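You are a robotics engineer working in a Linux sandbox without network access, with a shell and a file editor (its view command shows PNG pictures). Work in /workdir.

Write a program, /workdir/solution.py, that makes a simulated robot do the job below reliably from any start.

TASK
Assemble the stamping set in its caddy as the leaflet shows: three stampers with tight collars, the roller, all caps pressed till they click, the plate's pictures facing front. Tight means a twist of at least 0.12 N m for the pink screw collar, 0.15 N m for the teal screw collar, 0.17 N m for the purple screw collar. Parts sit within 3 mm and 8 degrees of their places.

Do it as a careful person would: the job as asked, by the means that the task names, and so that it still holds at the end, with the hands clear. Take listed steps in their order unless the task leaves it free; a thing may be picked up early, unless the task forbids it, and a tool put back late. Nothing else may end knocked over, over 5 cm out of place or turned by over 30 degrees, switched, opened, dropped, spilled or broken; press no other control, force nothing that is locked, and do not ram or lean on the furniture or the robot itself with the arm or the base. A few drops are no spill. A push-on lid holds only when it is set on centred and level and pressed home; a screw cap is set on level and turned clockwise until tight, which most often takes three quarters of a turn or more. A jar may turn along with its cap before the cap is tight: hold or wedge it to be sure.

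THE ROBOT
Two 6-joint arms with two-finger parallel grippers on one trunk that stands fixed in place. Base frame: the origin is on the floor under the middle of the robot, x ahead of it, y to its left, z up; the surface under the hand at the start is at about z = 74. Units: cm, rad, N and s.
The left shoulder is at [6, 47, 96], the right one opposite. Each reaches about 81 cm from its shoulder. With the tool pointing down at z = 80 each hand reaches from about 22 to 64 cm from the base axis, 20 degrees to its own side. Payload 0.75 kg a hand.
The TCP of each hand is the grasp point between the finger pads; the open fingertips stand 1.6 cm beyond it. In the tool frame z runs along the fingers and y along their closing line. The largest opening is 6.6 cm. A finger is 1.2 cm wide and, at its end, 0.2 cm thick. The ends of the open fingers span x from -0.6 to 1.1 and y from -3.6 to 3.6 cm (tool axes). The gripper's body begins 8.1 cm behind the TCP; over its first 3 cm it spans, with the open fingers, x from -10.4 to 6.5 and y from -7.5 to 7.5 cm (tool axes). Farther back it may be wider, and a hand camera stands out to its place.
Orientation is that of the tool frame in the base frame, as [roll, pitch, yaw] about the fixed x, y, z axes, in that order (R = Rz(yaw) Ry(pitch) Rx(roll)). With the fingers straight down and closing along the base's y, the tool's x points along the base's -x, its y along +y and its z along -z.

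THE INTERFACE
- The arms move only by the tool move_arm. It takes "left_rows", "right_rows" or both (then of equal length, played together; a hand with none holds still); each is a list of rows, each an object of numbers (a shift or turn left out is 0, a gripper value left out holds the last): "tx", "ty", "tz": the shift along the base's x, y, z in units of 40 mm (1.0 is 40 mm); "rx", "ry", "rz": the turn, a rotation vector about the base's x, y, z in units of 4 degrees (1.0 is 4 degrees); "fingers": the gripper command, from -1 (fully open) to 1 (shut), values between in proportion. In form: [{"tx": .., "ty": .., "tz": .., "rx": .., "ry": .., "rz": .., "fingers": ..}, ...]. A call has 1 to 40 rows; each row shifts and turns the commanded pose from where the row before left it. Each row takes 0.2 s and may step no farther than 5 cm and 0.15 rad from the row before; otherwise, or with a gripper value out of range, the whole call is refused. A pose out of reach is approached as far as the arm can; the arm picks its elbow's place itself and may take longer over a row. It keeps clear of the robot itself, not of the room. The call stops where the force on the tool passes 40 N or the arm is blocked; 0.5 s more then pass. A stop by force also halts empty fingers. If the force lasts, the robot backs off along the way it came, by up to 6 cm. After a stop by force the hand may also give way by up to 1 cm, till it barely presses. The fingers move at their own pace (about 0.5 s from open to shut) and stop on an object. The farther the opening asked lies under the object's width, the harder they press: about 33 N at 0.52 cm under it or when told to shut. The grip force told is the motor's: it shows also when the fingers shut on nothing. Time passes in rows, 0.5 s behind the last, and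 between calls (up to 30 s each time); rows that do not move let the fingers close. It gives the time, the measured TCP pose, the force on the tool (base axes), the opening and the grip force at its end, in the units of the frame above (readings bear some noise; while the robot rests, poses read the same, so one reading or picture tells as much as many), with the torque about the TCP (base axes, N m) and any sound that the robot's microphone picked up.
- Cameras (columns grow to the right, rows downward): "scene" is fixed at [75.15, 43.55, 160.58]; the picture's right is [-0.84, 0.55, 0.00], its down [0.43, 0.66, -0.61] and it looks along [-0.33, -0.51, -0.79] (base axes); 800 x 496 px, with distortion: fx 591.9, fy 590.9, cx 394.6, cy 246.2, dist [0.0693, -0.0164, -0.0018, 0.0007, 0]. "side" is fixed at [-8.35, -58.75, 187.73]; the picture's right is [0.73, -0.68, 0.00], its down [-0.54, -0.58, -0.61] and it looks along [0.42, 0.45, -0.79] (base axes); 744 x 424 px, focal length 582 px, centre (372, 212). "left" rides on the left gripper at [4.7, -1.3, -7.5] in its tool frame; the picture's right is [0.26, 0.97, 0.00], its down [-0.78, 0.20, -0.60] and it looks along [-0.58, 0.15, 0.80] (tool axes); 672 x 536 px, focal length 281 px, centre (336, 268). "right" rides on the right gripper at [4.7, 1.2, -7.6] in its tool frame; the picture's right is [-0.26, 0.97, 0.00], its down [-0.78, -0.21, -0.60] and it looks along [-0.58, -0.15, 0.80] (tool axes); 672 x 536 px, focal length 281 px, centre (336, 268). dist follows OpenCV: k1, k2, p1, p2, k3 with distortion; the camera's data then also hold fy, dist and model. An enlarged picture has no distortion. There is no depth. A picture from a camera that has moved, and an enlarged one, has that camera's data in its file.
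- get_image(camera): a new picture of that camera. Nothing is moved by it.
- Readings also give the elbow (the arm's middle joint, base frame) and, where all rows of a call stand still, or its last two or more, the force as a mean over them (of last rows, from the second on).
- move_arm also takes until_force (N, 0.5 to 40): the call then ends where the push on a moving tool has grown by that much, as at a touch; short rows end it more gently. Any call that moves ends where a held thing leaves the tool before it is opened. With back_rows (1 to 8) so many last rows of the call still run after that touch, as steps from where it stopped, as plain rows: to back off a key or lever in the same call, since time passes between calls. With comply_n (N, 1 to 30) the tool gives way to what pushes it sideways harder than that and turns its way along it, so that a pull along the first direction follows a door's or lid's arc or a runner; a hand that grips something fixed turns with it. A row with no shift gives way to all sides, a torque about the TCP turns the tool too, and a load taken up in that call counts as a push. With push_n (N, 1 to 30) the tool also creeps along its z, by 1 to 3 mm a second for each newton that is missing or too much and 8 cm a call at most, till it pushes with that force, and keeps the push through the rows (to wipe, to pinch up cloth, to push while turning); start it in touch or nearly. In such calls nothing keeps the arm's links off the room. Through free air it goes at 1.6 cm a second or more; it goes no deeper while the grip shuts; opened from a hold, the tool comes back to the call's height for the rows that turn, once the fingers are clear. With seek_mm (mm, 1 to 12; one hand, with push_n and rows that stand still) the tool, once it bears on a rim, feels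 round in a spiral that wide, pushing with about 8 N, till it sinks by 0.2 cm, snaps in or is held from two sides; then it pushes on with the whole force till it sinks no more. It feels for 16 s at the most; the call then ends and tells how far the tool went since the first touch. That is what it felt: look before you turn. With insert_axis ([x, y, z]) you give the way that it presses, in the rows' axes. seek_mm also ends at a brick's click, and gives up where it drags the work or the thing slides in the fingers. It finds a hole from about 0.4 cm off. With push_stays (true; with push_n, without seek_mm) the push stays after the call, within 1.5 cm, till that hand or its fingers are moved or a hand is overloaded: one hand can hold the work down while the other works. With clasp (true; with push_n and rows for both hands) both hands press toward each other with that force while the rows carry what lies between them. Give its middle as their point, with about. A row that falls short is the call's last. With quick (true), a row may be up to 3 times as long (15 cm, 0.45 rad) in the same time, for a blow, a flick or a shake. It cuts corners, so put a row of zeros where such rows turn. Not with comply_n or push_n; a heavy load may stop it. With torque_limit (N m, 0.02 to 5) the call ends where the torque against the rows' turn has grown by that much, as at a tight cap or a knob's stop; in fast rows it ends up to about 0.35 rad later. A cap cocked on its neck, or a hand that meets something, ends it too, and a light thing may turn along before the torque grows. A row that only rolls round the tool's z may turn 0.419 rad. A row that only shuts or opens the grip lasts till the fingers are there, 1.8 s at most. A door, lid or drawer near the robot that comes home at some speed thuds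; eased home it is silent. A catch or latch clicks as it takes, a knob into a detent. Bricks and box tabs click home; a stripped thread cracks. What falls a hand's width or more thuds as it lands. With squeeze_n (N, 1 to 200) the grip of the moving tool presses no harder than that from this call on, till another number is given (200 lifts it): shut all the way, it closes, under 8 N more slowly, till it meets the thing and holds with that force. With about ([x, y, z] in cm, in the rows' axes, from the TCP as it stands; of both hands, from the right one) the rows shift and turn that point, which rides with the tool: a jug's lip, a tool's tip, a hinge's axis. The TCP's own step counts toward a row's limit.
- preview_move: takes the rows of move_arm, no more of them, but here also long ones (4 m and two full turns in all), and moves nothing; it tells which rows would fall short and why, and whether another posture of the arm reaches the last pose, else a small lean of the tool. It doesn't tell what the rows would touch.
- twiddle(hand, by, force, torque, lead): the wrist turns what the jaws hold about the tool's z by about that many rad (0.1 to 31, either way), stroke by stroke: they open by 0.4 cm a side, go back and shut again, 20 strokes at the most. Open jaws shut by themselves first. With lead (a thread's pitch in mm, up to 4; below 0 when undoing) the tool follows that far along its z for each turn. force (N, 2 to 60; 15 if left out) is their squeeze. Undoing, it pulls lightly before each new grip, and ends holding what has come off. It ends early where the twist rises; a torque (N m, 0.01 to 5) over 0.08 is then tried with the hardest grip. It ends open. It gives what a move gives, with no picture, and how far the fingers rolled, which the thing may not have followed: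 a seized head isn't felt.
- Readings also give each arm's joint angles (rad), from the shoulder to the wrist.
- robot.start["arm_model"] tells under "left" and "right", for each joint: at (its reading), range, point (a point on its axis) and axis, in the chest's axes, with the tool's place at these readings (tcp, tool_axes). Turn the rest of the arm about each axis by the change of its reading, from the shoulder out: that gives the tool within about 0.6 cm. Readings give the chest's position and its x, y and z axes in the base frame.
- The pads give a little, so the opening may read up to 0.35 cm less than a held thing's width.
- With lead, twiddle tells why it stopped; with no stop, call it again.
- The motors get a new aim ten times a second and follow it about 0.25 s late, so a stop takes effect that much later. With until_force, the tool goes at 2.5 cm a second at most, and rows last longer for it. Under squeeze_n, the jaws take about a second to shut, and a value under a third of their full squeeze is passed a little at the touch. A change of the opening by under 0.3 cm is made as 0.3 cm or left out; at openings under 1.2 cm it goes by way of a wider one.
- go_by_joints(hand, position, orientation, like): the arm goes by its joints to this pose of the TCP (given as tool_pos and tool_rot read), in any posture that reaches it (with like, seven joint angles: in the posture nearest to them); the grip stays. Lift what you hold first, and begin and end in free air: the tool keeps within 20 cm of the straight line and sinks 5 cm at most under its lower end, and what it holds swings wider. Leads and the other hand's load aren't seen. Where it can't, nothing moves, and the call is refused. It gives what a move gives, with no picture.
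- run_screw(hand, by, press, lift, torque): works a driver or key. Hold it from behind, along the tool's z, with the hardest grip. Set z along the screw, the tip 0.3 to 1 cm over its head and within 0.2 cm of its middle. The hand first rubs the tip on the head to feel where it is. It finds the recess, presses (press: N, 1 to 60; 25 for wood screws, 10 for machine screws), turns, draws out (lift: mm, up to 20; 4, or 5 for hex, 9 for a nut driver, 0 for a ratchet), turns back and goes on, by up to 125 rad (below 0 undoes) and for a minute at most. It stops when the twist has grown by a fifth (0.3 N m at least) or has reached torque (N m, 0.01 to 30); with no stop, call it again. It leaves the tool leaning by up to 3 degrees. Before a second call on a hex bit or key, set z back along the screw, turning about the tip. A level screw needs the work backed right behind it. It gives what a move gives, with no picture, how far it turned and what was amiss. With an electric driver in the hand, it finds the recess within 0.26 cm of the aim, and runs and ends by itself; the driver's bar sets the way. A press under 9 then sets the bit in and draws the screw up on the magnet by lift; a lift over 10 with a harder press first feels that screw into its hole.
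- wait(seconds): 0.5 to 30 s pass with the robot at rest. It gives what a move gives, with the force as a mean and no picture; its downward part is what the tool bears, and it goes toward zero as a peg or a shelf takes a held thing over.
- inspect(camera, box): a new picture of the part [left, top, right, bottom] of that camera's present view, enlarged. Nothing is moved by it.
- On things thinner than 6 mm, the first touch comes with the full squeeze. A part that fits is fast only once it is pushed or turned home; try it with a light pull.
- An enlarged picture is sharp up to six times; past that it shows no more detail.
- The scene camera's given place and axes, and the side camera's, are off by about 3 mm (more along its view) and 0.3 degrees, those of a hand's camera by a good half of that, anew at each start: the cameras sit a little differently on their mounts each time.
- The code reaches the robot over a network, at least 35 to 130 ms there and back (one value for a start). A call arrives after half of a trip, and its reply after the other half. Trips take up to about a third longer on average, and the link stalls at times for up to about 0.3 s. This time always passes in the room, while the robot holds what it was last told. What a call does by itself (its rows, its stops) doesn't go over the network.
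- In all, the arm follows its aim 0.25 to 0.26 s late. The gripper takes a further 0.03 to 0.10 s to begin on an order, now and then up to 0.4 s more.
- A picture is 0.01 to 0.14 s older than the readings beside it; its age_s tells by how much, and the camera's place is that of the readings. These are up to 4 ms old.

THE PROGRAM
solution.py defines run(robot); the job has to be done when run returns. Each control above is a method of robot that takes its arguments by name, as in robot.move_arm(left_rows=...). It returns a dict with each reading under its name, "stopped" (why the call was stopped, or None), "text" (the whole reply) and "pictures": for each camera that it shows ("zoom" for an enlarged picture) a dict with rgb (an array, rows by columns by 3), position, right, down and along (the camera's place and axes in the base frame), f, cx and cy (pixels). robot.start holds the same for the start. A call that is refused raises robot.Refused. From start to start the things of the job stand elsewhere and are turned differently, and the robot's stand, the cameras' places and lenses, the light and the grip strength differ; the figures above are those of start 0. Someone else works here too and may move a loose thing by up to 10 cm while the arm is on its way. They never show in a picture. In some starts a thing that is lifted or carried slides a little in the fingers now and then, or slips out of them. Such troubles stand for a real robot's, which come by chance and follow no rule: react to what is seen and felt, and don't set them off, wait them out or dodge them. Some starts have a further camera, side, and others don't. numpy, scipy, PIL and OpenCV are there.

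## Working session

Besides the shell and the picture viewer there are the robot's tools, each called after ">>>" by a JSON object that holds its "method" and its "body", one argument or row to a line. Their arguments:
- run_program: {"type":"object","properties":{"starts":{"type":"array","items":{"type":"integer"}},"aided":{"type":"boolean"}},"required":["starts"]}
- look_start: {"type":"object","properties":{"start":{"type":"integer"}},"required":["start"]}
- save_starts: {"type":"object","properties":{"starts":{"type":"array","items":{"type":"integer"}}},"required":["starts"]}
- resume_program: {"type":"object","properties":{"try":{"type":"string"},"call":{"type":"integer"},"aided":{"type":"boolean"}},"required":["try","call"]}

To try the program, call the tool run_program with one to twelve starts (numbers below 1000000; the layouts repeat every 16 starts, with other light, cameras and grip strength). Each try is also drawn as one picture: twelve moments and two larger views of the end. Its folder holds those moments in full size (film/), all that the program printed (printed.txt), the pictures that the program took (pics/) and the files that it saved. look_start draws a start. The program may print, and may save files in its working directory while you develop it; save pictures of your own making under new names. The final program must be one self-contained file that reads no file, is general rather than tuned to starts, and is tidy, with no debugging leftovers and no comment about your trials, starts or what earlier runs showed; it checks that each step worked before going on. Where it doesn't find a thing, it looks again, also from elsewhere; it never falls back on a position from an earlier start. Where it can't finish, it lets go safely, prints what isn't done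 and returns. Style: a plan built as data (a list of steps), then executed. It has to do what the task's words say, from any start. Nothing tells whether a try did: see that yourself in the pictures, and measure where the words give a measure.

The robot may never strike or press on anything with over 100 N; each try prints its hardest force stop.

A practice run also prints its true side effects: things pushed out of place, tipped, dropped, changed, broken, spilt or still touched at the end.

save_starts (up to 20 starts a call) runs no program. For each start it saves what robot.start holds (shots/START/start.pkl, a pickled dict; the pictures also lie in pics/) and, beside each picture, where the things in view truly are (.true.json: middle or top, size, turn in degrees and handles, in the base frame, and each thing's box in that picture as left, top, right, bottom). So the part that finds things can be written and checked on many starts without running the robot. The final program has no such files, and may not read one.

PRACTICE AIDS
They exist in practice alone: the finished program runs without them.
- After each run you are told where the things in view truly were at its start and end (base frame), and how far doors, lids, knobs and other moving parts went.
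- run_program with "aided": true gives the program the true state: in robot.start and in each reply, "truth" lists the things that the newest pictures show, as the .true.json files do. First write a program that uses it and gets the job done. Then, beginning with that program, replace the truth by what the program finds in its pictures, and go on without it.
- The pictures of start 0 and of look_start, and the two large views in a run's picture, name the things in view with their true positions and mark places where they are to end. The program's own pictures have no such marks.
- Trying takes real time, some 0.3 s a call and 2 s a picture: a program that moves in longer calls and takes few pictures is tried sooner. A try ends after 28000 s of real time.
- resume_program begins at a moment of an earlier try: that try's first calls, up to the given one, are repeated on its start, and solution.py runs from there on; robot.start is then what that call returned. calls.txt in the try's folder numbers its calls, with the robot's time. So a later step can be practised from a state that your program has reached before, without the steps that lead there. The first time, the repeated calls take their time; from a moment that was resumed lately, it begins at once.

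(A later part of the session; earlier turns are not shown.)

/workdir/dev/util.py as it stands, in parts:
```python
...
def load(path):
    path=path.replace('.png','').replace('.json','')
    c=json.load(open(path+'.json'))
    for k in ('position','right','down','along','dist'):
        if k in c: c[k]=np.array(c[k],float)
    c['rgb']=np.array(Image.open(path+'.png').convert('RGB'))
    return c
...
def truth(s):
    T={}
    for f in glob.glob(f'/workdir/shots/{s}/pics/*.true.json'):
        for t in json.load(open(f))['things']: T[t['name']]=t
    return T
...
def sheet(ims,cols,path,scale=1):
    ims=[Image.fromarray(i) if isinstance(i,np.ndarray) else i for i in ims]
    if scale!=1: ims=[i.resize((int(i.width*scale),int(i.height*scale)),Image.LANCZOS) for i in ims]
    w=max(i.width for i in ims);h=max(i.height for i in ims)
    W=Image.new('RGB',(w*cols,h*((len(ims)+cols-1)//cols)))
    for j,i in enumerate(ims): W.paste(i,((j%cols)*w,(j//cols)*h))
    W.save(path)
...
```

View /workdir/tmp/a.png

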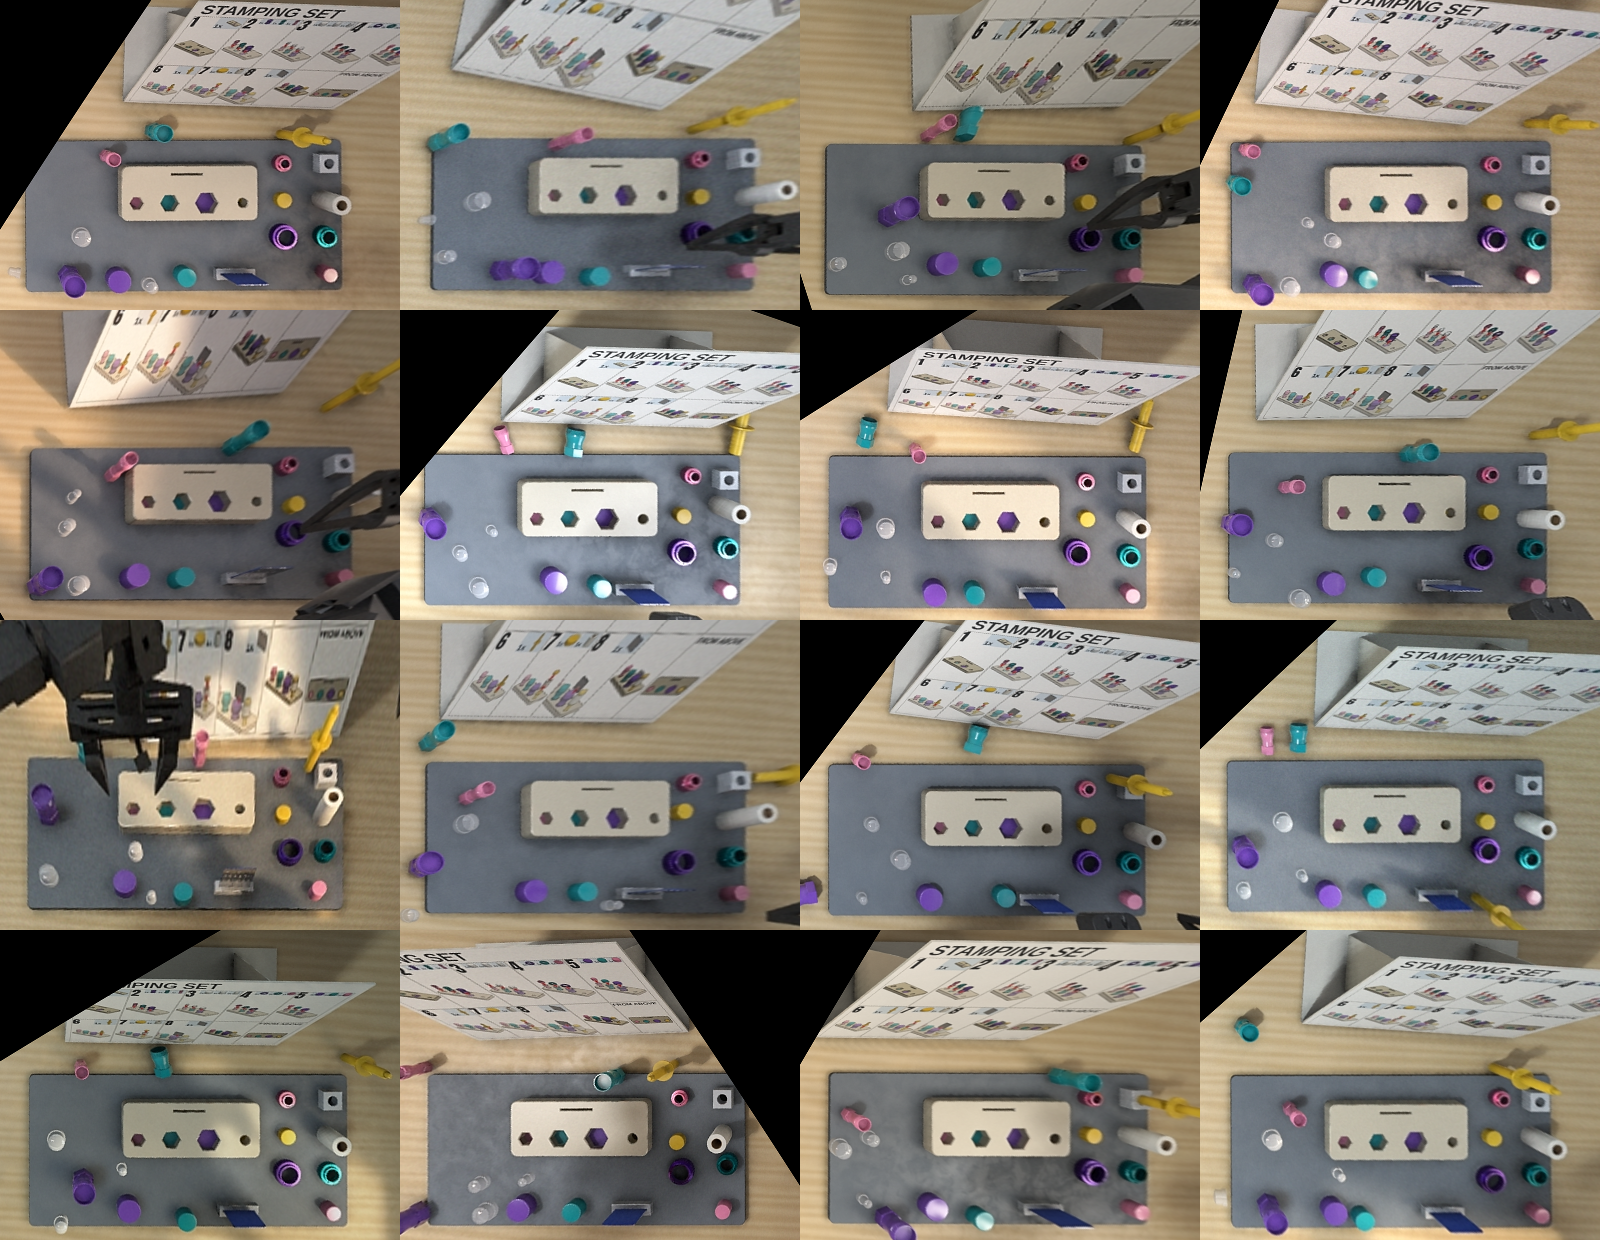

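```bash
cd /workdir; ls -la . dev runs shots | head -100; cat dev/base.py; cat dev/util.py
```

```text
.:
total 40
drwxr-xr-x  8 agent agent 4096 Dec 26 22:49 .
drwxr-xr-x 22 root  root  4096 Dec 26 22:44 ..
drwxr-xr-x  2 agent agent 4096 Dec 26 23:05 dev
drwxr-xr-x  2 agent agent 4096 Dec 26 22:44 pics
drwxr-xr-x 12 agent agent 4096 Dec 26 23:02 runs
drwxr-xr-x 18 agent agent 4096 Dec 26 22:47 shots
-rw-r--r--  1 agent agent 5376 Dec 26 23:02 solution.py
drwxr-xr-x  3 agent agent 4096 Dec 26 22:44 start0
drwxr-xr-x  2 agent agent 4096 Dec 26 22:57 tmp

dev:
total 60
drwxr-xr-x 2 agent agent 4096 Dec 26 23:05 .
drwxr-xr-x 8 agent agent 4096 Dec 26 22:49 ..
-rw-r--r-- 1 agent agent  697 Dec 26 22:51 an1.py
-rw-r--r-- 1 agent agent  711 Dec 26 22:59 an2.py
-rw-r--r-- 1 agent agent  939 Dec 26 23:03 an3.py
-rw-r--r-- 1 agent agent  974 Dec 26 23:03 an4.py
-rw-r--r-- 1 agent agent 1447 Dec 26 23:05 an5.py
-rw-r--r-- 1 agent agent 4272 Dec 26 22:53 base.py
-rw-r--r-- 1 agent agent 4989 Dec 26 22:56 cal1.py
-rw-r--r-- 1 agent agent 1580 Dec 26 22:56 cal2.py
-rw-r--r-- 1 agent agent 1847 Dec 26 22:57 cal3.py
-rw-r--r-- 1 agent agent 1551 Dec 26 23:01 prof.py
-rw-r--r-- 1 agent agent 3011 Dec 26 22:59 util.py

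runs:
total 48
drwxr-xr-x 12 agent agent 4096 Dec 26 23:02 .
drwxr-xr-x  8 agent agent 4096 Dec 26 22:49 ..
drwxr-xr-x  4 agent agent 4096 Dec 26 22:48 002_start0
drwxr-xr-x  4 agent agent 4096 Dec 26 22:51 003_start0
drwxr-xr-x  4 agent agent 4096 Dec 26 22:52 004_start0
drwxr-xr-x  4 agent agent 4096 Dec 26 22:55 005_start0
drwxr-xr-x  4 agent agent 4096 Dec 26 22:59 006_start1
drwxr-xr-x  4 agent agent 4096 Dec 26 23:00 007_start10
drwxr-xr-x  4 agent agent 4096 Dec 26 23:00 007_start11
drwxr-xr-x  4 agent agent 4096 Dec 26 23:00 007_start15
drwxr-xr-x  4 agent agent 4096 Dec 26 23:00 007_start6
drwxr-xr-x  4 agent agent 4096 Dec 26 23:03 008_start1

shots:
total 72
drwxr-xr-x 18 agent agent 4096 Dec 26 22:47 .
drwxr-xr-x  8 agent agent 4096 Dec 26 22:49 ..
drwxr-xr-x  3 agent agent 4096 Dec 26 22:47 0
drwxr-xr-x  3 agent agent 4096 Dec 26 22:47 1
drwxr-xr-x  3 agent agent 4096 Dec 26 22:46 10
drwxr-xr-x  3 agent agent 4096 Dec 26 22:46 11
drwxr-xr-x  3 agent agent 4096 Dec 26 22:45 12
drwxr-xr-x  3 agent agent 4096 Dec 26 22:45 13
drwxr-xr-x  3 agent agent 4096 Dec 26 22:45 14
drwxr-xr-x  3 agent agent 4096 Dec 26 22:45 15
drwxr-xr-x  3 agent agent 4096 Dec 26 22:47 2
drwxr-xr-x  3 agent agent 4096 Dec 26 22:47 3
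drwxr-xr-x  3 agent agent 4096 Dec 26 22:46 4
drwxr-xr-x  3 agent agent 4096 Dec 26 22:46 5
drwxr-xr-x  3 agent agent 4096 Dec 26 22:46 6
drwxr-xr-x  3 agent agent 4096 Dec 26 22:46 7
drwxr-xr-x  3 agent agent 4096 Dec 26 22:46 8
drwxr-xr-x  3 agent agent 4096 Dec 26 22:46 9
import numpy as np, time, json, pickle
from scipy.spatial.transform import Rotation as Rot
np.set_printoptions(precision=2, suppress=True, linewidth=200)
DOWN=np.diag([-1.,1,-1])
def rv(v): return Rot.from_rotvec(v).as_matrix()
def lg(R): return Rot.from_matrix(R).as_rotvec()
def Rz(a): return rv([0,0,np.radians(a)])
def Ry(a): return rv([0,np.radians(a),0])
def ori(az,tilt,roll=0): return Rz(az)@Ry(-tilt)@DOWN@Rz(roll)
class Bot:
    def __init__(s,robot):
        s.r=robot; s.last=robot.start; s.log=[]
    def pose(s,h):
        return np.array(s.last[h+'_tool_pos']), Rot.from_euler('xyz',s.last[h+'_tool_rot']).as_matrix()
    def call(s,name,**k):
        t=time.time(); r=getattr(s.r,name)(**k); s.dt=time.time()-t
        if 'time' in r: s.last=r
        s.log.append((name,k,{a:b for a,b in r.items() if a!='pictures'}))
        return r
    def rows(s,d,w,step=3.,astep=.1,f=None,n=None):
        n=n or int(max(1,np.ceil(np.linalg.norm(d)/step),np.ceil(np.linalg.norm(w)/astep)))
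        row=dict(zip(('tx','ty','tz','rx','ry','rz'),[float(x) for x in np.r_[np.array(d)/n/4,np.degrees(w)/n/4]]))
        if f is not None: row['fingers']=f
        return [dict(row) for _ in range(n)]
    def rel(s,h,d,w=(0,0,0),step=3.,f=None,n=None,**k):
        return s.call('move_arm',**{h+'_rows':s.rows(d,w,step,f=f,n=n)},**k)
    def go(s,h,p,R,**k):
        p0,R0=s.pose(h)
        return s.rel(h,np.array(p)-p0,lg(R@R0.T),**k)
    def err(s,h,p,R):
        p0,R0=s.pose(h); return np.r_[p0-p,np.degrees(lg(R0@R.T))]
    def save(s): pickle.dump((s.r.start['arm_model'] if 'arm_model' in s.r.start else None,s.log),open('log.pkl','wb'))
SIGN={'left':np.array([-1,1,1,-1,1,-1.]),'right':np.ones(6)}
SH={'left':np.array([6,47,96.]),'right':np.array([6,-47,96.])}
L1,L2,L3,BEND=np.hypot(30,6),30.,20.,np.arctan2(6,30)
def rx(a): c,s=np.cos(a),np.sin(a); return np.array([[1,0,0],[0,c,-s],[0,s,c]])
def ry(a): c,s=np.cos(a),np.sin(a); return np.array([[c,0,s],[0,1,0],[-s,0,c]])
def rz(a): c,s=np.cos(a),np.sin(a); return np.array([[c,-s,0],[s,c,0],[0,0,1]])
CT=ry(-np.pi/2)@DOWN
def fk(h,q):
    a=q*SIGN[h]; R1=rz(a[0]); e=SH[h]+R1@ry(a[1]+BEND-np.pi/2)[:,0]*L1
    R3=R1@ry(a[1]+a[2]-np.pi/2); w=e+R3[:,0]*L2
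    R=R3@rx(a[3])@ry(a[4])@rx(a[5])@CT
    return w+R[:,2]*L3,R
def ik(h,p,R):
    w=p-R[:,2]*L3-SH[h]; r=np.hypot(w[0],w[1]); d=np.linalg.norm(w)
    c=(d*d-L1*L1-L2*L2)/(2*L1*L2)
    if c>1: return None
    b=np.arccos(c); a0=np.arctan2(w[1],w[0])
    el=np.arctan2(w[2],r)+np.arctan2(L2*np.sin(b),L1+L2*np.cos(b))
    a1=np.pi/2-BEND-el; a2=b+BEND
    M=(rz(a0)@ry(a1+a2-np.pi/2)).T@R@CT.T
    return np.array([a0,a1,a2,np.arctan2(M[1,0],-M[2,0]),np.arccos(np.clip(M[0,0],-1,1)),np.arctan2(M[0,1],M[0,2])])*SIGN[h]
def jac(h,q):
    p,R=fk(h,q); J=np.zeros((6,6))
    for i in range(6):
        d=np.zeros(6);d[i]=1e-5;p2,R2=fk(h,q+d); J[:,i]=np.r_[p2-p,lg(R2@R.T)]/1e-5
    return J
def Q(r,h): return np.array(r[h+'_joint angles'])[[0,1,3,4,5,6]]
def PR(r,h): return np.array(r[h+'_tool_pos']), Rot.from_euler('xyz',r[h+'_tool_rot']).as_matrix()
class JBot(Bot):
    def __init__(s,robot):
        super().__init__(robot); s.cmd={h:s.pose(h) for h in SH}; s.qc={h:ik(h,*s.cmd[h]) for h in SH}
    def q(s,h): return ik(h,*s.pose(h))
    def play(s,h,qs,f=None,**k):
        rows=[]
        for q in qs:
            p,R=fk(h,q); p0,R0=s.cmd[h]
            row=dict(zip(('tx','ty','tz','rx','ry','rz'),[float(x) for x in np.r_[(p-p0)/4,np.degrees(lg(R@R0.T))/4]]))
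            if f is not None: row['fingers']=f
            rows.append(row); s.cmd[h]=(p,R); s.qc[h]=q
        r=s.call('move_arm',**{h+'_rows':rows},**k); s.log[-1][2]['qc']=s.qc[h]; s.log[-1][2]['h']=h; return r
    def line(s,h,p,R):
        p0,R0=s.cmd[h]; w=lg(R@R0.T); n=int(max(1,np.ceil(np.linalg.norm(p-p0)/3),np.ceil(np.linalg.norm(w)/.11)))
        return [ik(h,p0+(p-p0)*(i+1)/n,rv(w*(i+1)/n)@R0) for i in range(n)]
    def to(s,h,p,R,**k): return s.play(h,s.line(h,np.array(p,float),R),**k)
    def sync(s,h,p,R):
        r=s.call('go_by_joints',hand=h,position=[float(x) for x in p],orientation=[float(x) for x in Rot.from_matrix(R).as_euler('xyz')])
        s.cmd[h]=(np.array(p,float),R); s.qc[h]=ik(h,*s.cmd[h]); s.log[-1][2]['qc']=s.qc[h]; s.log[-1][2]['h']=h; return r
import json, numpy as np, cv2, pickle, glob
from PIL import Image
def load(path):
    path=path.replace('.png','').replace('.json','')
    c=json.load(open(path+'.json'))
    for k in ('position','right','down','along','dist'):
        if k in c: c[k]=np.array(c[k],float)
    c['rgb']=np.array(Image.open(path+'.png').convert('RGB'))
    return c
def Rc(c): return np.array([c['right'],c['down'],c['along']]).T
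def K(c): return np.array([[c['f'],0,c['cx']],[0,c.get('fy',c['f']),c['cy']],[0,0,1.]])
def ray(c,uv):
    uv=np.array(uv,float).reshape(-1,1,2)
    n=cv2.undistortPoints(uv,K(c),c.get('dist',np.zeros(5))).reshape(-1,2)
    return np.c_[n,np.ones(len(n))]@Rc(c).T
def onz(c,uv,z):
    d=ray(c,uv); t=(z-c['position'][2])/d[:,2]
    return c['position']+d*t[:,None]
def proj(c,P):
    P=(np.array(P,float).reshape(-1,3)-c['position'])@Rc(c)
    return cv2.projectPoints(P,np.zeros(3),np.zeros(3),K(c),c.get('dist',np.zeros(5)))[0].reshape(-1,2)
def truth(s):
    T={}
    for f in glob.glob(f'/workdir/shots/{s}/pics/*.true.json'):
        for t in json.load(open(f))['things']: T[t['name']]=t
    return T
def ortho(c,z,x0,x1,y0,y1,s):
    # picture: up = +x, left = +y
    xs=x1-(np.arange(int((x1-x0)*s))+.5)/s; ys=y1-(np.arange(int((y1-y0)*s))+.5)/s
    X,Y=np.meshgrid(xs,ys,indexing='ij')
    uv=proj(c,np.c_[X.ravel(),Y.ravel(),np.full(X.size,z)]).reshape(X.shape+(2,)).astype(np.float32)
    return cv2.remap(c['rgb'],uv[...,0],uv[...,1],cv2.INTER_CUBIC)
def sheet(ims,cols,path,scale=1):
    ims=[Image.fromarray(i) if isinstance(i,np.ndarray) else i for i in ims]
    if scale!=1: ims=[i.resize((int(i.width*scale),int(i.height*scale)),Image.LANCZOS) for i in ims]
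    w=max(i.width for i in ims);h=max(i.height for i in ims)
    W=Image.new('RGB',(w*cols,h*((len(ims)+cols-1)//cols)))
    for j,i in enumerate(ims): W.paste(i,((j%cols)*w,(j//cols)*h))
    W.save(path)
def grid(im,x0,x1,y0,y1,s,step=1):
    im=im.copy()
    for x in np.arange(np.ceil(x0),x1,step):
        v=int((x1-x)*s); cv2.line(im,(0,v),(12,v),(255,255,0),1); cv2.putText(im,'%g'%x,(14,v+4),0,.35,(255,255,0),1)
    for y in np.arange(np.ceil(y0),y1,step):
        u=int((y1-y)*s); cv2.line(im,(u,0),(u,12),(255,255,0),1); cv2.putText(im,'%g'%y,(u-6,24),0,.35,(255,255,0),1)
    return im
def plot(series,w=520,h=260,title=''):
    im=np.full((h,w,3),255,np.uint8); cols=[(0,0,0),(220,0,0),(0,150,0),(0,0,220),(200,120,0),(160,0,160),(0,160,160)]
    al=np.concatenate([np.ravel(s) for s in series]); lo,hi=al.min(),al.max()+1e-9
    for t in np.linspace(lo,hi,5):
        y=int(h-10-(t-lo)/(hi-lo)*(h-30)); cv2.line(im,(40,y),(w,y),(225,225,225)); cv2.putText(im,'%.1f'%t,(0,y+3),0,.35,(0,0,0))
    for s,c in zip(series,cols):
        P=np.c_[45+np.arange(len(s))*(w-55)/max(len(s)-1,1),h-10-(np.array(s)-lo)/(hi-lo)*(h-30)].astype(int)
        cv2.polylines(im,[P],False,c,1,cv2.LINE_AA)
        for p in P: cv2.circle(im,tuple(int(v) for v in p),2,c,-1)
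    cv2.putText(im,title,(50,12),0,.45,(0,0,0)); return im
```

```bash
cd /workdir; cat dev/cal1.py; cat solution.py | head -50
```

```text
from util import *; from base import *
from scipy.ndimage import map_coordinates, gaussian_filter
from scipy.optimize import least_squares
G0=dict(L=26.3,W=10.5,H=2.2,rc=1.3,ch=.1,sx=-1.9,y0=10.25,y1=3.85,y2=-3.35,y3=-10.35,a0=1.17,a1=1.56,a2=1.96,r3=.93,tx=3.75,ty=.45,tl=3.06,tw=.16)
def loop(g):
    """points on lower chamfer edge: P, tangent T, outward wall normal N (horizontal)"""
    out=[]
    def seg(a,b,n,k,tag):
        a=np.array(a,float);b=np.array(b,float)
        for s in np.linspace(.12,.88,k) if tag!='out' else np.linspace(0,1,k): out.append((a+(b-a)*s,(b-a)/np.linalg.norm(b-a),np.array(n,float),tag))
    W,L,rc=g['W']/2,g['L']/2,g['rc']
    for s in (-1,1):
        seg((s*W,-L+rc),(s*W,L-rc),(s,0),30,'out'); seg((-W+rc,s*L),(W-rc,s*L),(0,s),14,'out')
    for i in range(3):
        c=np.array([g['sx'],g['y%d'%i]]);a=g['a%d'%i]
        for k in range(6):
            n=np.array([np.cos(k*np.pi/3),np.sin(k*np.pi/3)]);t=np.array([-n[1],n[0]])
            seg(c+n*a-t*a*.577,c+n*a+t*a*.577,-n,4,'hex')
    for k in range(14):
        n=np.array([np.cos(k*np.pi/7),np.sin(k*np.pi/7)]); out.append((np.array([g['sx'],g['y3']])+n*g['r3'],np.array([-n[1],n[0]]),-n,'hole'))
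    for s in (-1,1):
        seg((g['tx']+s*g['tw'],g['ty']-g['tl']),(g['tx']+s*g['tw'],g['ty']+g['tl']),(-s,0),8,'slot')
        seg((g['tx']-g['tw'],g['ty']+s*g['tl']),(g['tx']+g['tw'],g['ty']+s*g['tl']),(0,-s),2,'slot')
    P=np.array([np.r_[o[0],0] for o in out]);T=np.array([np.r_[o[1],0] for o in out]);N=np.array([np.r_[o[2],0] for o in out])
    return P,T,N,np.array([o[3] for o in out])
ORG=np.array([53.5,-2,77.])
def pts(g,C):
    P,T,N,tag=loop(g); P=P+ORG; v=C-P
    vis=((N+[0,0,1])*v).sum(1)>0
    P=np.where(vis[:,None],P-[0,0,g['ch']],P-N*g['ch'])
    return P,T,N,tag
def moved(c,x):
    d=dict(c); R=rv(x[3:])@Rc(c); d['right'],d['down'],d['along']=R.T; d['position']=c['position']+x[:3]; return d
def pr(c,P):
    Pc=(P-c['position'])@Rc(c); z=np.maximum(Pc[:,2],.1); return np.c_[Pc[:,0]/z*c['f']+c['cx'],Pc[:,1]/z*c['f']+c['cy']]
def prep(c):
    c['f32']=cv2.GaussianBlur(c['rgb'].astype(np.float32),(0,0),.8)
    c['dark']=cv2.dilate(cv2.morphologyEx((c['f32'].max(2)<62).astype(np.uint8),cv2.MORPH_OPEN,np.ones((5,5))),np.ones((1,1)))
    n,l,st,_=cv2.connectedComponentsWithStats(c['dark']); c['dark']=cv2.dilate(np.isin(l,[i for i in range(1,n) if st[i,4]>6000]).astype(np.uint8),np.ones((11,11)))
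def samp(im,uv): return cv2.remap(im,uv[...,0].astype(np.float32),uv[...,1].astype(np.float32),cv2.INTER_LINEAR,borderMode=cv2.BORDER_REPLICATE)
def match(c,g,rng):
    P,T,N,tag=pts(g,c['position']); uv=pr(c,P); t=pr(c,P+T*.01)-uv; t/=np.linalg.norm(t,axis=1)[:,None]
    n=np.c_[-t[:,1],t[:,0]]; n*=np.sign(((pr(c,P+N*.01)-uv)*n).sum(1))[:,None]
    s=np.arange(-rng-1,rng+1.1,.5); L=samp(c['f32'].mean(2),uv[:,None]+s[None,:,None]*n[:,None])
    gr=(L[:,:-2]-L[:,2:])/(L[:,:-2]+L[:,2:]+30); s=s[1:-1]
    k=np.argmax((gr*np.exp(-.5*(s/rng)**2))[:,1:-1],1)+1; i=np.arange(len(k)); a,b,d=gr[i,k-1],gr[i,k],gr[i,k+1]
    off=s[k]+.25*np.clip((a-d)/np.minimum(a-2*b+d,-1e-6),-1,1); e=uv+off[:,None]*n
    h,w=c['dark'].shape
    ok=(b>.015)&(e[:,0]>3)&(e[:,0]<w-4)&(e[:,1]>3)&(e[:,1]<h-4)&(samp(c['dark'],e[None])[0]==0)
    return ok,e,n
def fit(c,g,x,rngs):
    for rng in rngs:
        ok,e,n=match(moved(c,x),g,rng); P=pts(g,moved(c,x)['position'])[0]
        f=lambda y: np.r_[((pr(moved(c,y),P)-e)*n).sum(1)[ok],y[:3]/2,y[3:]/.2]
        r=least_squares(f,x,loss='cauchy',f_scale=max(rng/4,.5)); x=r.x
    return x,np.mean(np.abs(r.fun[:-6])<1),ok.sum()
def coarse(c,g):
    im=c['f32']; m=((im[...,0]>130)&(im[...,0]>im[...,2]*1.08)&(im[...,0]<im[...,2]*1.42)&(im[...,1]>im[...,2])).astype(np.float32)*2-1; m[c['dark']>0]=0; m=cv2.GaussianBlur(m,(0,0),3)
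    P,T,N,tag=loop(g); P=P+ORG; ins=P-N*.4; out=(P+N*np.where(tag=='out',1.3,.5)[:,None])[tag!='slot']; best=(-1e9,)
    rg=np.radians(np.arange(-8,8.1,1.33))
    for a in rg:
      for b in rg:
        for d in rg:
            x=np.array([0,0,0,a,b,d]); cc=moved(c,x); uv=pr(cc,np.r_[ins,out]).astype(np.float32)
            v=cv2.remap(m,uv[None,:,0],uv[None,:,1],1)[0]; s=v[:len(ins)].sum()-v[len(ins):].sum()
            if s>best[0]: best=(s,x)
    return best[1]
def draw(c,g):
    im=c['rgb'].copy()
    for u in pr(c,pts(g,c['position'])[0]): cv2.circle(im,tuple(int(v*16) for v in np.clip(u,-1e3,1e4)),16,(0,255,0),-1,cv2.LINE_AA,4)
    return im
if __name__=='__main__':
    fs=sorted(glob.glob('../runs/005_start0/pics/*_left.png'))[1:]+sorted(glob.glob('../runs/005_start0/pics/*_right.png'))[1:]
    cs=[load(f) for f in fs]+[load('../runs/005_start0/pics/%d_zoom'%k) for k in (157,160,161,162)]; X=[]
    for c in cs:
        prep(c); x,q,n=fit(c,G0,coarse(c,G0) if c['f']<300 else np.zeros(6),[14,10,7,5,3,2,2]); X.append(x); print(x[:3],np.degrees(x[3:]),'%.2f'%q,n)
    pickle.dump(X,open('../tmp/X.pkl','wb'))
    sheet([draw(moved(c,x),G0) for c,x in zip(cs,X)][:24],6,'../tmp/a.png',.42)
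import numpy as np, time, json, pickle
from scipy.spatial.transform import Rotation as Rot
np.set_printoptions(precision=2, suppress=True, linewidth=200)
DOWN=np.diag([-1.,1,-1])
def rv(v): return Rot.from_rotvec(v).as_matrix()
def lg(R): return Rot.from_matrix(R).as_rotvec()
def Rz(a): return rv([0,0,np.radians(a)])
def Ry(a): return rv([0,np.radians(a),0])
def ori(az,tilt,roll=0): return Rz(az)@Ry(-tilt)@DOWN@Rz(roll)
class Bot:
    def __init__(s,robot):
        s.r=robot; s.last=robot.start; s.log=[]
    def pose(s,h):
        return np.array(s.last[h+'_tool_pos']), Rot.from_euler('xyz',s.last[h+'_tool_rot']).as_matrix()
    def call(s,name,**k):
        t=time.time(); r=getattr(s.r,name)(**k); s.dt=time.time()-t
        if 'time' in r: s.last=r
        s.log.append((name,k,{a:b for a,b in r.items() if a!='pictures'}))
        return r
    def rows(s,d,w,step=3.,astep=.1,f=None,n=None):
        n=n or int(max(1,np.ceil(np.linalg.norm(d)/step),np.ceil(np.linalg.norm(w)/astep)))
        row=dict(zip(('tx','ty','tz','rx','ry','rz'),[float(x) for x in np.r_[np.array(d)/n/4,np.degrees(w)/n/4]]))
        if f is not None: row['fingers']=f
        return [dict(row) for _ in range(n)]
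    def rel(s,h,d,w=(0,0,0),step=3.,f=None,n=None,**k):
        return s.call('move_arm',**{h+'_rows':s.rows(d,w,step,f=f,n=n)},**k)
    def go(s,h,p,R,**k):
        p0,R0=s.pose(h)
        return s.rel(h,np.array(p)-p0,lg(R@R0.T),**k)
    def err(s,h,p,R):
        p0,R0=s.pose(h); return np.r_[p0-p,np.degrees(lg(R0@R.T))]
    def save(s): pickle.dump((s.r.start['arm_model'] if 'arm_model' in s.r.start else None,s.log),open('log.pkl','wb'))
SIGN={'left':np.array([-1,1,1,-1,1,-1.]),'right':np.ones(6)}
SH={'left':np.array([6,47,96.]),'right':np.array([6,-47,96.])}
L1,L2,L3,BEND=np.hypot(30,6),30.,20.,np.arctan2(6,30)
def rx(a): c,s=np.cos(a),np.sin(a); return np.array([[1,0,0],[0,c,-s],[0,s,c]])
def ry(a): c,s=np.cos(a),np.sin(a); return np.array([[c,0,s],[0,1,0],[-s,0,c]])
def rz(a): c,s=np.cos(a),np.sin(a); return np.array([[c,-s,0],[s,c,0],[0,0,1]])
CT=ry(-np.pi/2)@DOWN
def fk(h,q):
    a=q*SIGN[h]; R1=rz(a[0]); e=SH[h]+R1@ry(a[1]+BEND-np.pi/2)[:,0]*L1
    R3=R1@ry(a[1]+a[2]-np.pi/2); w=e+R3[:,0]*L2
    R=R3@rx(a[3])@ry(a[4])@rx(a[5])@CT
    return w+R[:,2]*L3,R
def ik(h,p,R):
    w=p-R[:,2]*L3-SH[h]; r=np.hypot(w[0],w[1]); d=np.linalg.norm(w)
    c=(d*d-L1*L1-L2*L2)/(2*L1*L2)
    if c>1: return None
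    b=np.arccos(c); a0=np.arctan2(w[1],w[0])
    el=np.arctan2(w[2],r)+np.arctan2(L2*np.sin(b),L1+L2*np.cos(b))
```

View /workdir/start0/pics/000_scene.png

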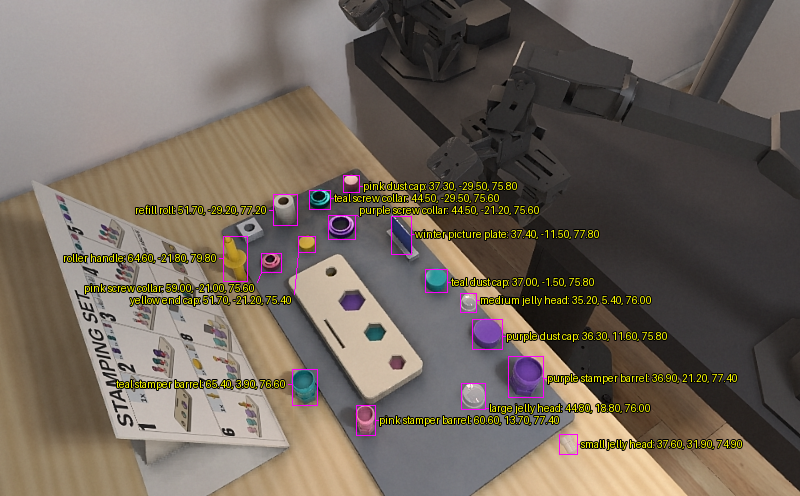

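```bash
cd /workdir/dev; python -c "
from util import *
sheet([load(f'../shots/{s}/pics/000_scene')['rgb'] for s in (1,2,5,6,7,10)],2,'../tmp/a.png')
T=truth(0)
for k,t in T.items(): print(k,{a:b for a,b in t.items() if a not in('name','box')})
"; ls ../runs/002_start0/pics | head -40; ls ../runs/005_start0
```

```text
pink stamper barrel {'centre': [60.6, 13.7, 77.4], 'size': [2.6, 2.6, 5.2], 'yaw': 76.0, 'tilt': 0, 'foot_top_z': [74.8, 80.0]}
small jelly head {'centre': [37.6, 31.9, 74.9], 'size': [2.0, 2.0, 2.5], 'yaw': 161.0, 'tilt': 99, 'foot_top_z': [73.4, 76.5]}
teal stamper barrel {'centre': [65.4, 3.9, 76.6], 'size': [3.5, 3.3, 5.2], 'yaw': -69.0, 'tilt': 0, 'foot_top_z': [74.0, 79.2]}
medium jelly head {'centre': [35.2, 5.4, 76.0], 'size': [2.7, 2.7, 2.5], 'yaw': -17.0, 'tilt': 0, 'foot_top_z': [74.8, 77.3]}
purple stamper barrel {'centre': [36.9, 21.2, 77.4], 'size': [4.4, 4.1, 5.2], 'yaw': 19.0, 'tilt': 0, 'foot_top_z': [74.8, 80.0]}
large jelly head {'centre': [44.8, 18.8, 76.0], 'size': [3.5, 3.5, 2.5], 'yaw': -59.0, 'tilt': 0, 'foot_top_z': [74.8, 77.3]}
roller handle {'centre': [64.6, -21.8, 79.8], 'size': [3.7, 3.7, 11.6], 'yaw': 109.0, 'tilt': 0, 'foot_top_z': [74.0, 85.6]}
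refill roll {'centre': [51.7, -29.2, 77.2], 'size': [3.5, 3.5, 4.8], 'yaw': -90.0, 'tilt': 0, 'foot_top_z': [74.8, 79.6]}
winter picture plate {'centre': [37.4, -11.5, 77.8], 'size': [6.0, 0.2, 6.0], 'yaw': -90.0, 'tilt': 2, 'foot_top_z': [74.8, 80.8]}
pink screw collar {'centre': [59.0, -21.0, 75.6], 'size': [3.2, 3.2, 1.6], 'yaw': -90.0, 'tilt': 0, 'foot_top_z': [74.8, 76.4]}
pink dust cap {'centre': [37.3, -29.5, 75.8], 'size': [2.8, 2.8, 2.0], 'yaw': -90.0, 'tilt': 0, 'foot_top_z': [74.8, 76.7]}
teal screw collar {'centre': [44.5, -29.5, 75.6], 'size': [4.0, 4.0, 1.6], 'yaw': -90.0, 'tilt': 0, 'foot_top_z': [74.8, 76.4]}
teal dust cap {'centre': [37.0, -1.5, 75.8], 'size': [3.6, 3.6, 2.0], 'yaw': -145.0, 'tilt': 0, 'foot_top_z': [74.8, 76.7]}
purple screw collar {'centre': [44.5, -21.2, 75.6], 'size': [4.7, 4.7, 1.6], 'yaw': -90.0, 'tilt': 0, 'foot_top_z': [74.8, 76.4]}
purple dust cap {'centre': [36.3, 11.6, 75.8], 'size': [4.4, 4.4, 2.0], 'yaw': -37.0, 'tilt': 0, 'foot_top_z': [74.8, 76.7]}
yellow end cap {'centre': [51.7, -21.2, 75.4], 'size': [2.8, 2.8, 1.2], 'yaw': -90.0, 'tilt': 0, 'foot_top_z': [74.8, 76.0]}
000_left.json
000_left.png
000_right.json
000_right.png
000_scene.json
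000_scene.png
000_side.json
000_side.png
001_zoom.json
001_zoom.png
002_zoom.json
002_zoom.png
003_zoom.json
003_zoom.png
004_zoom.json
004_zoom.png
005_zoom.json
005_zoom.png
006_zoom.json
006_zoom.png
007_zoom.json
007_zoom.png
008_zoom.json
008_zoom.png
009_zoom.json
009_zoom.png
010_zoom.json
010_zoom.png
011_zoom.json
011_zoom.png
013_left.json
013_left.png
calls.txt
film
film.png
log.pkl
pics
printed.txt
solution.py
```

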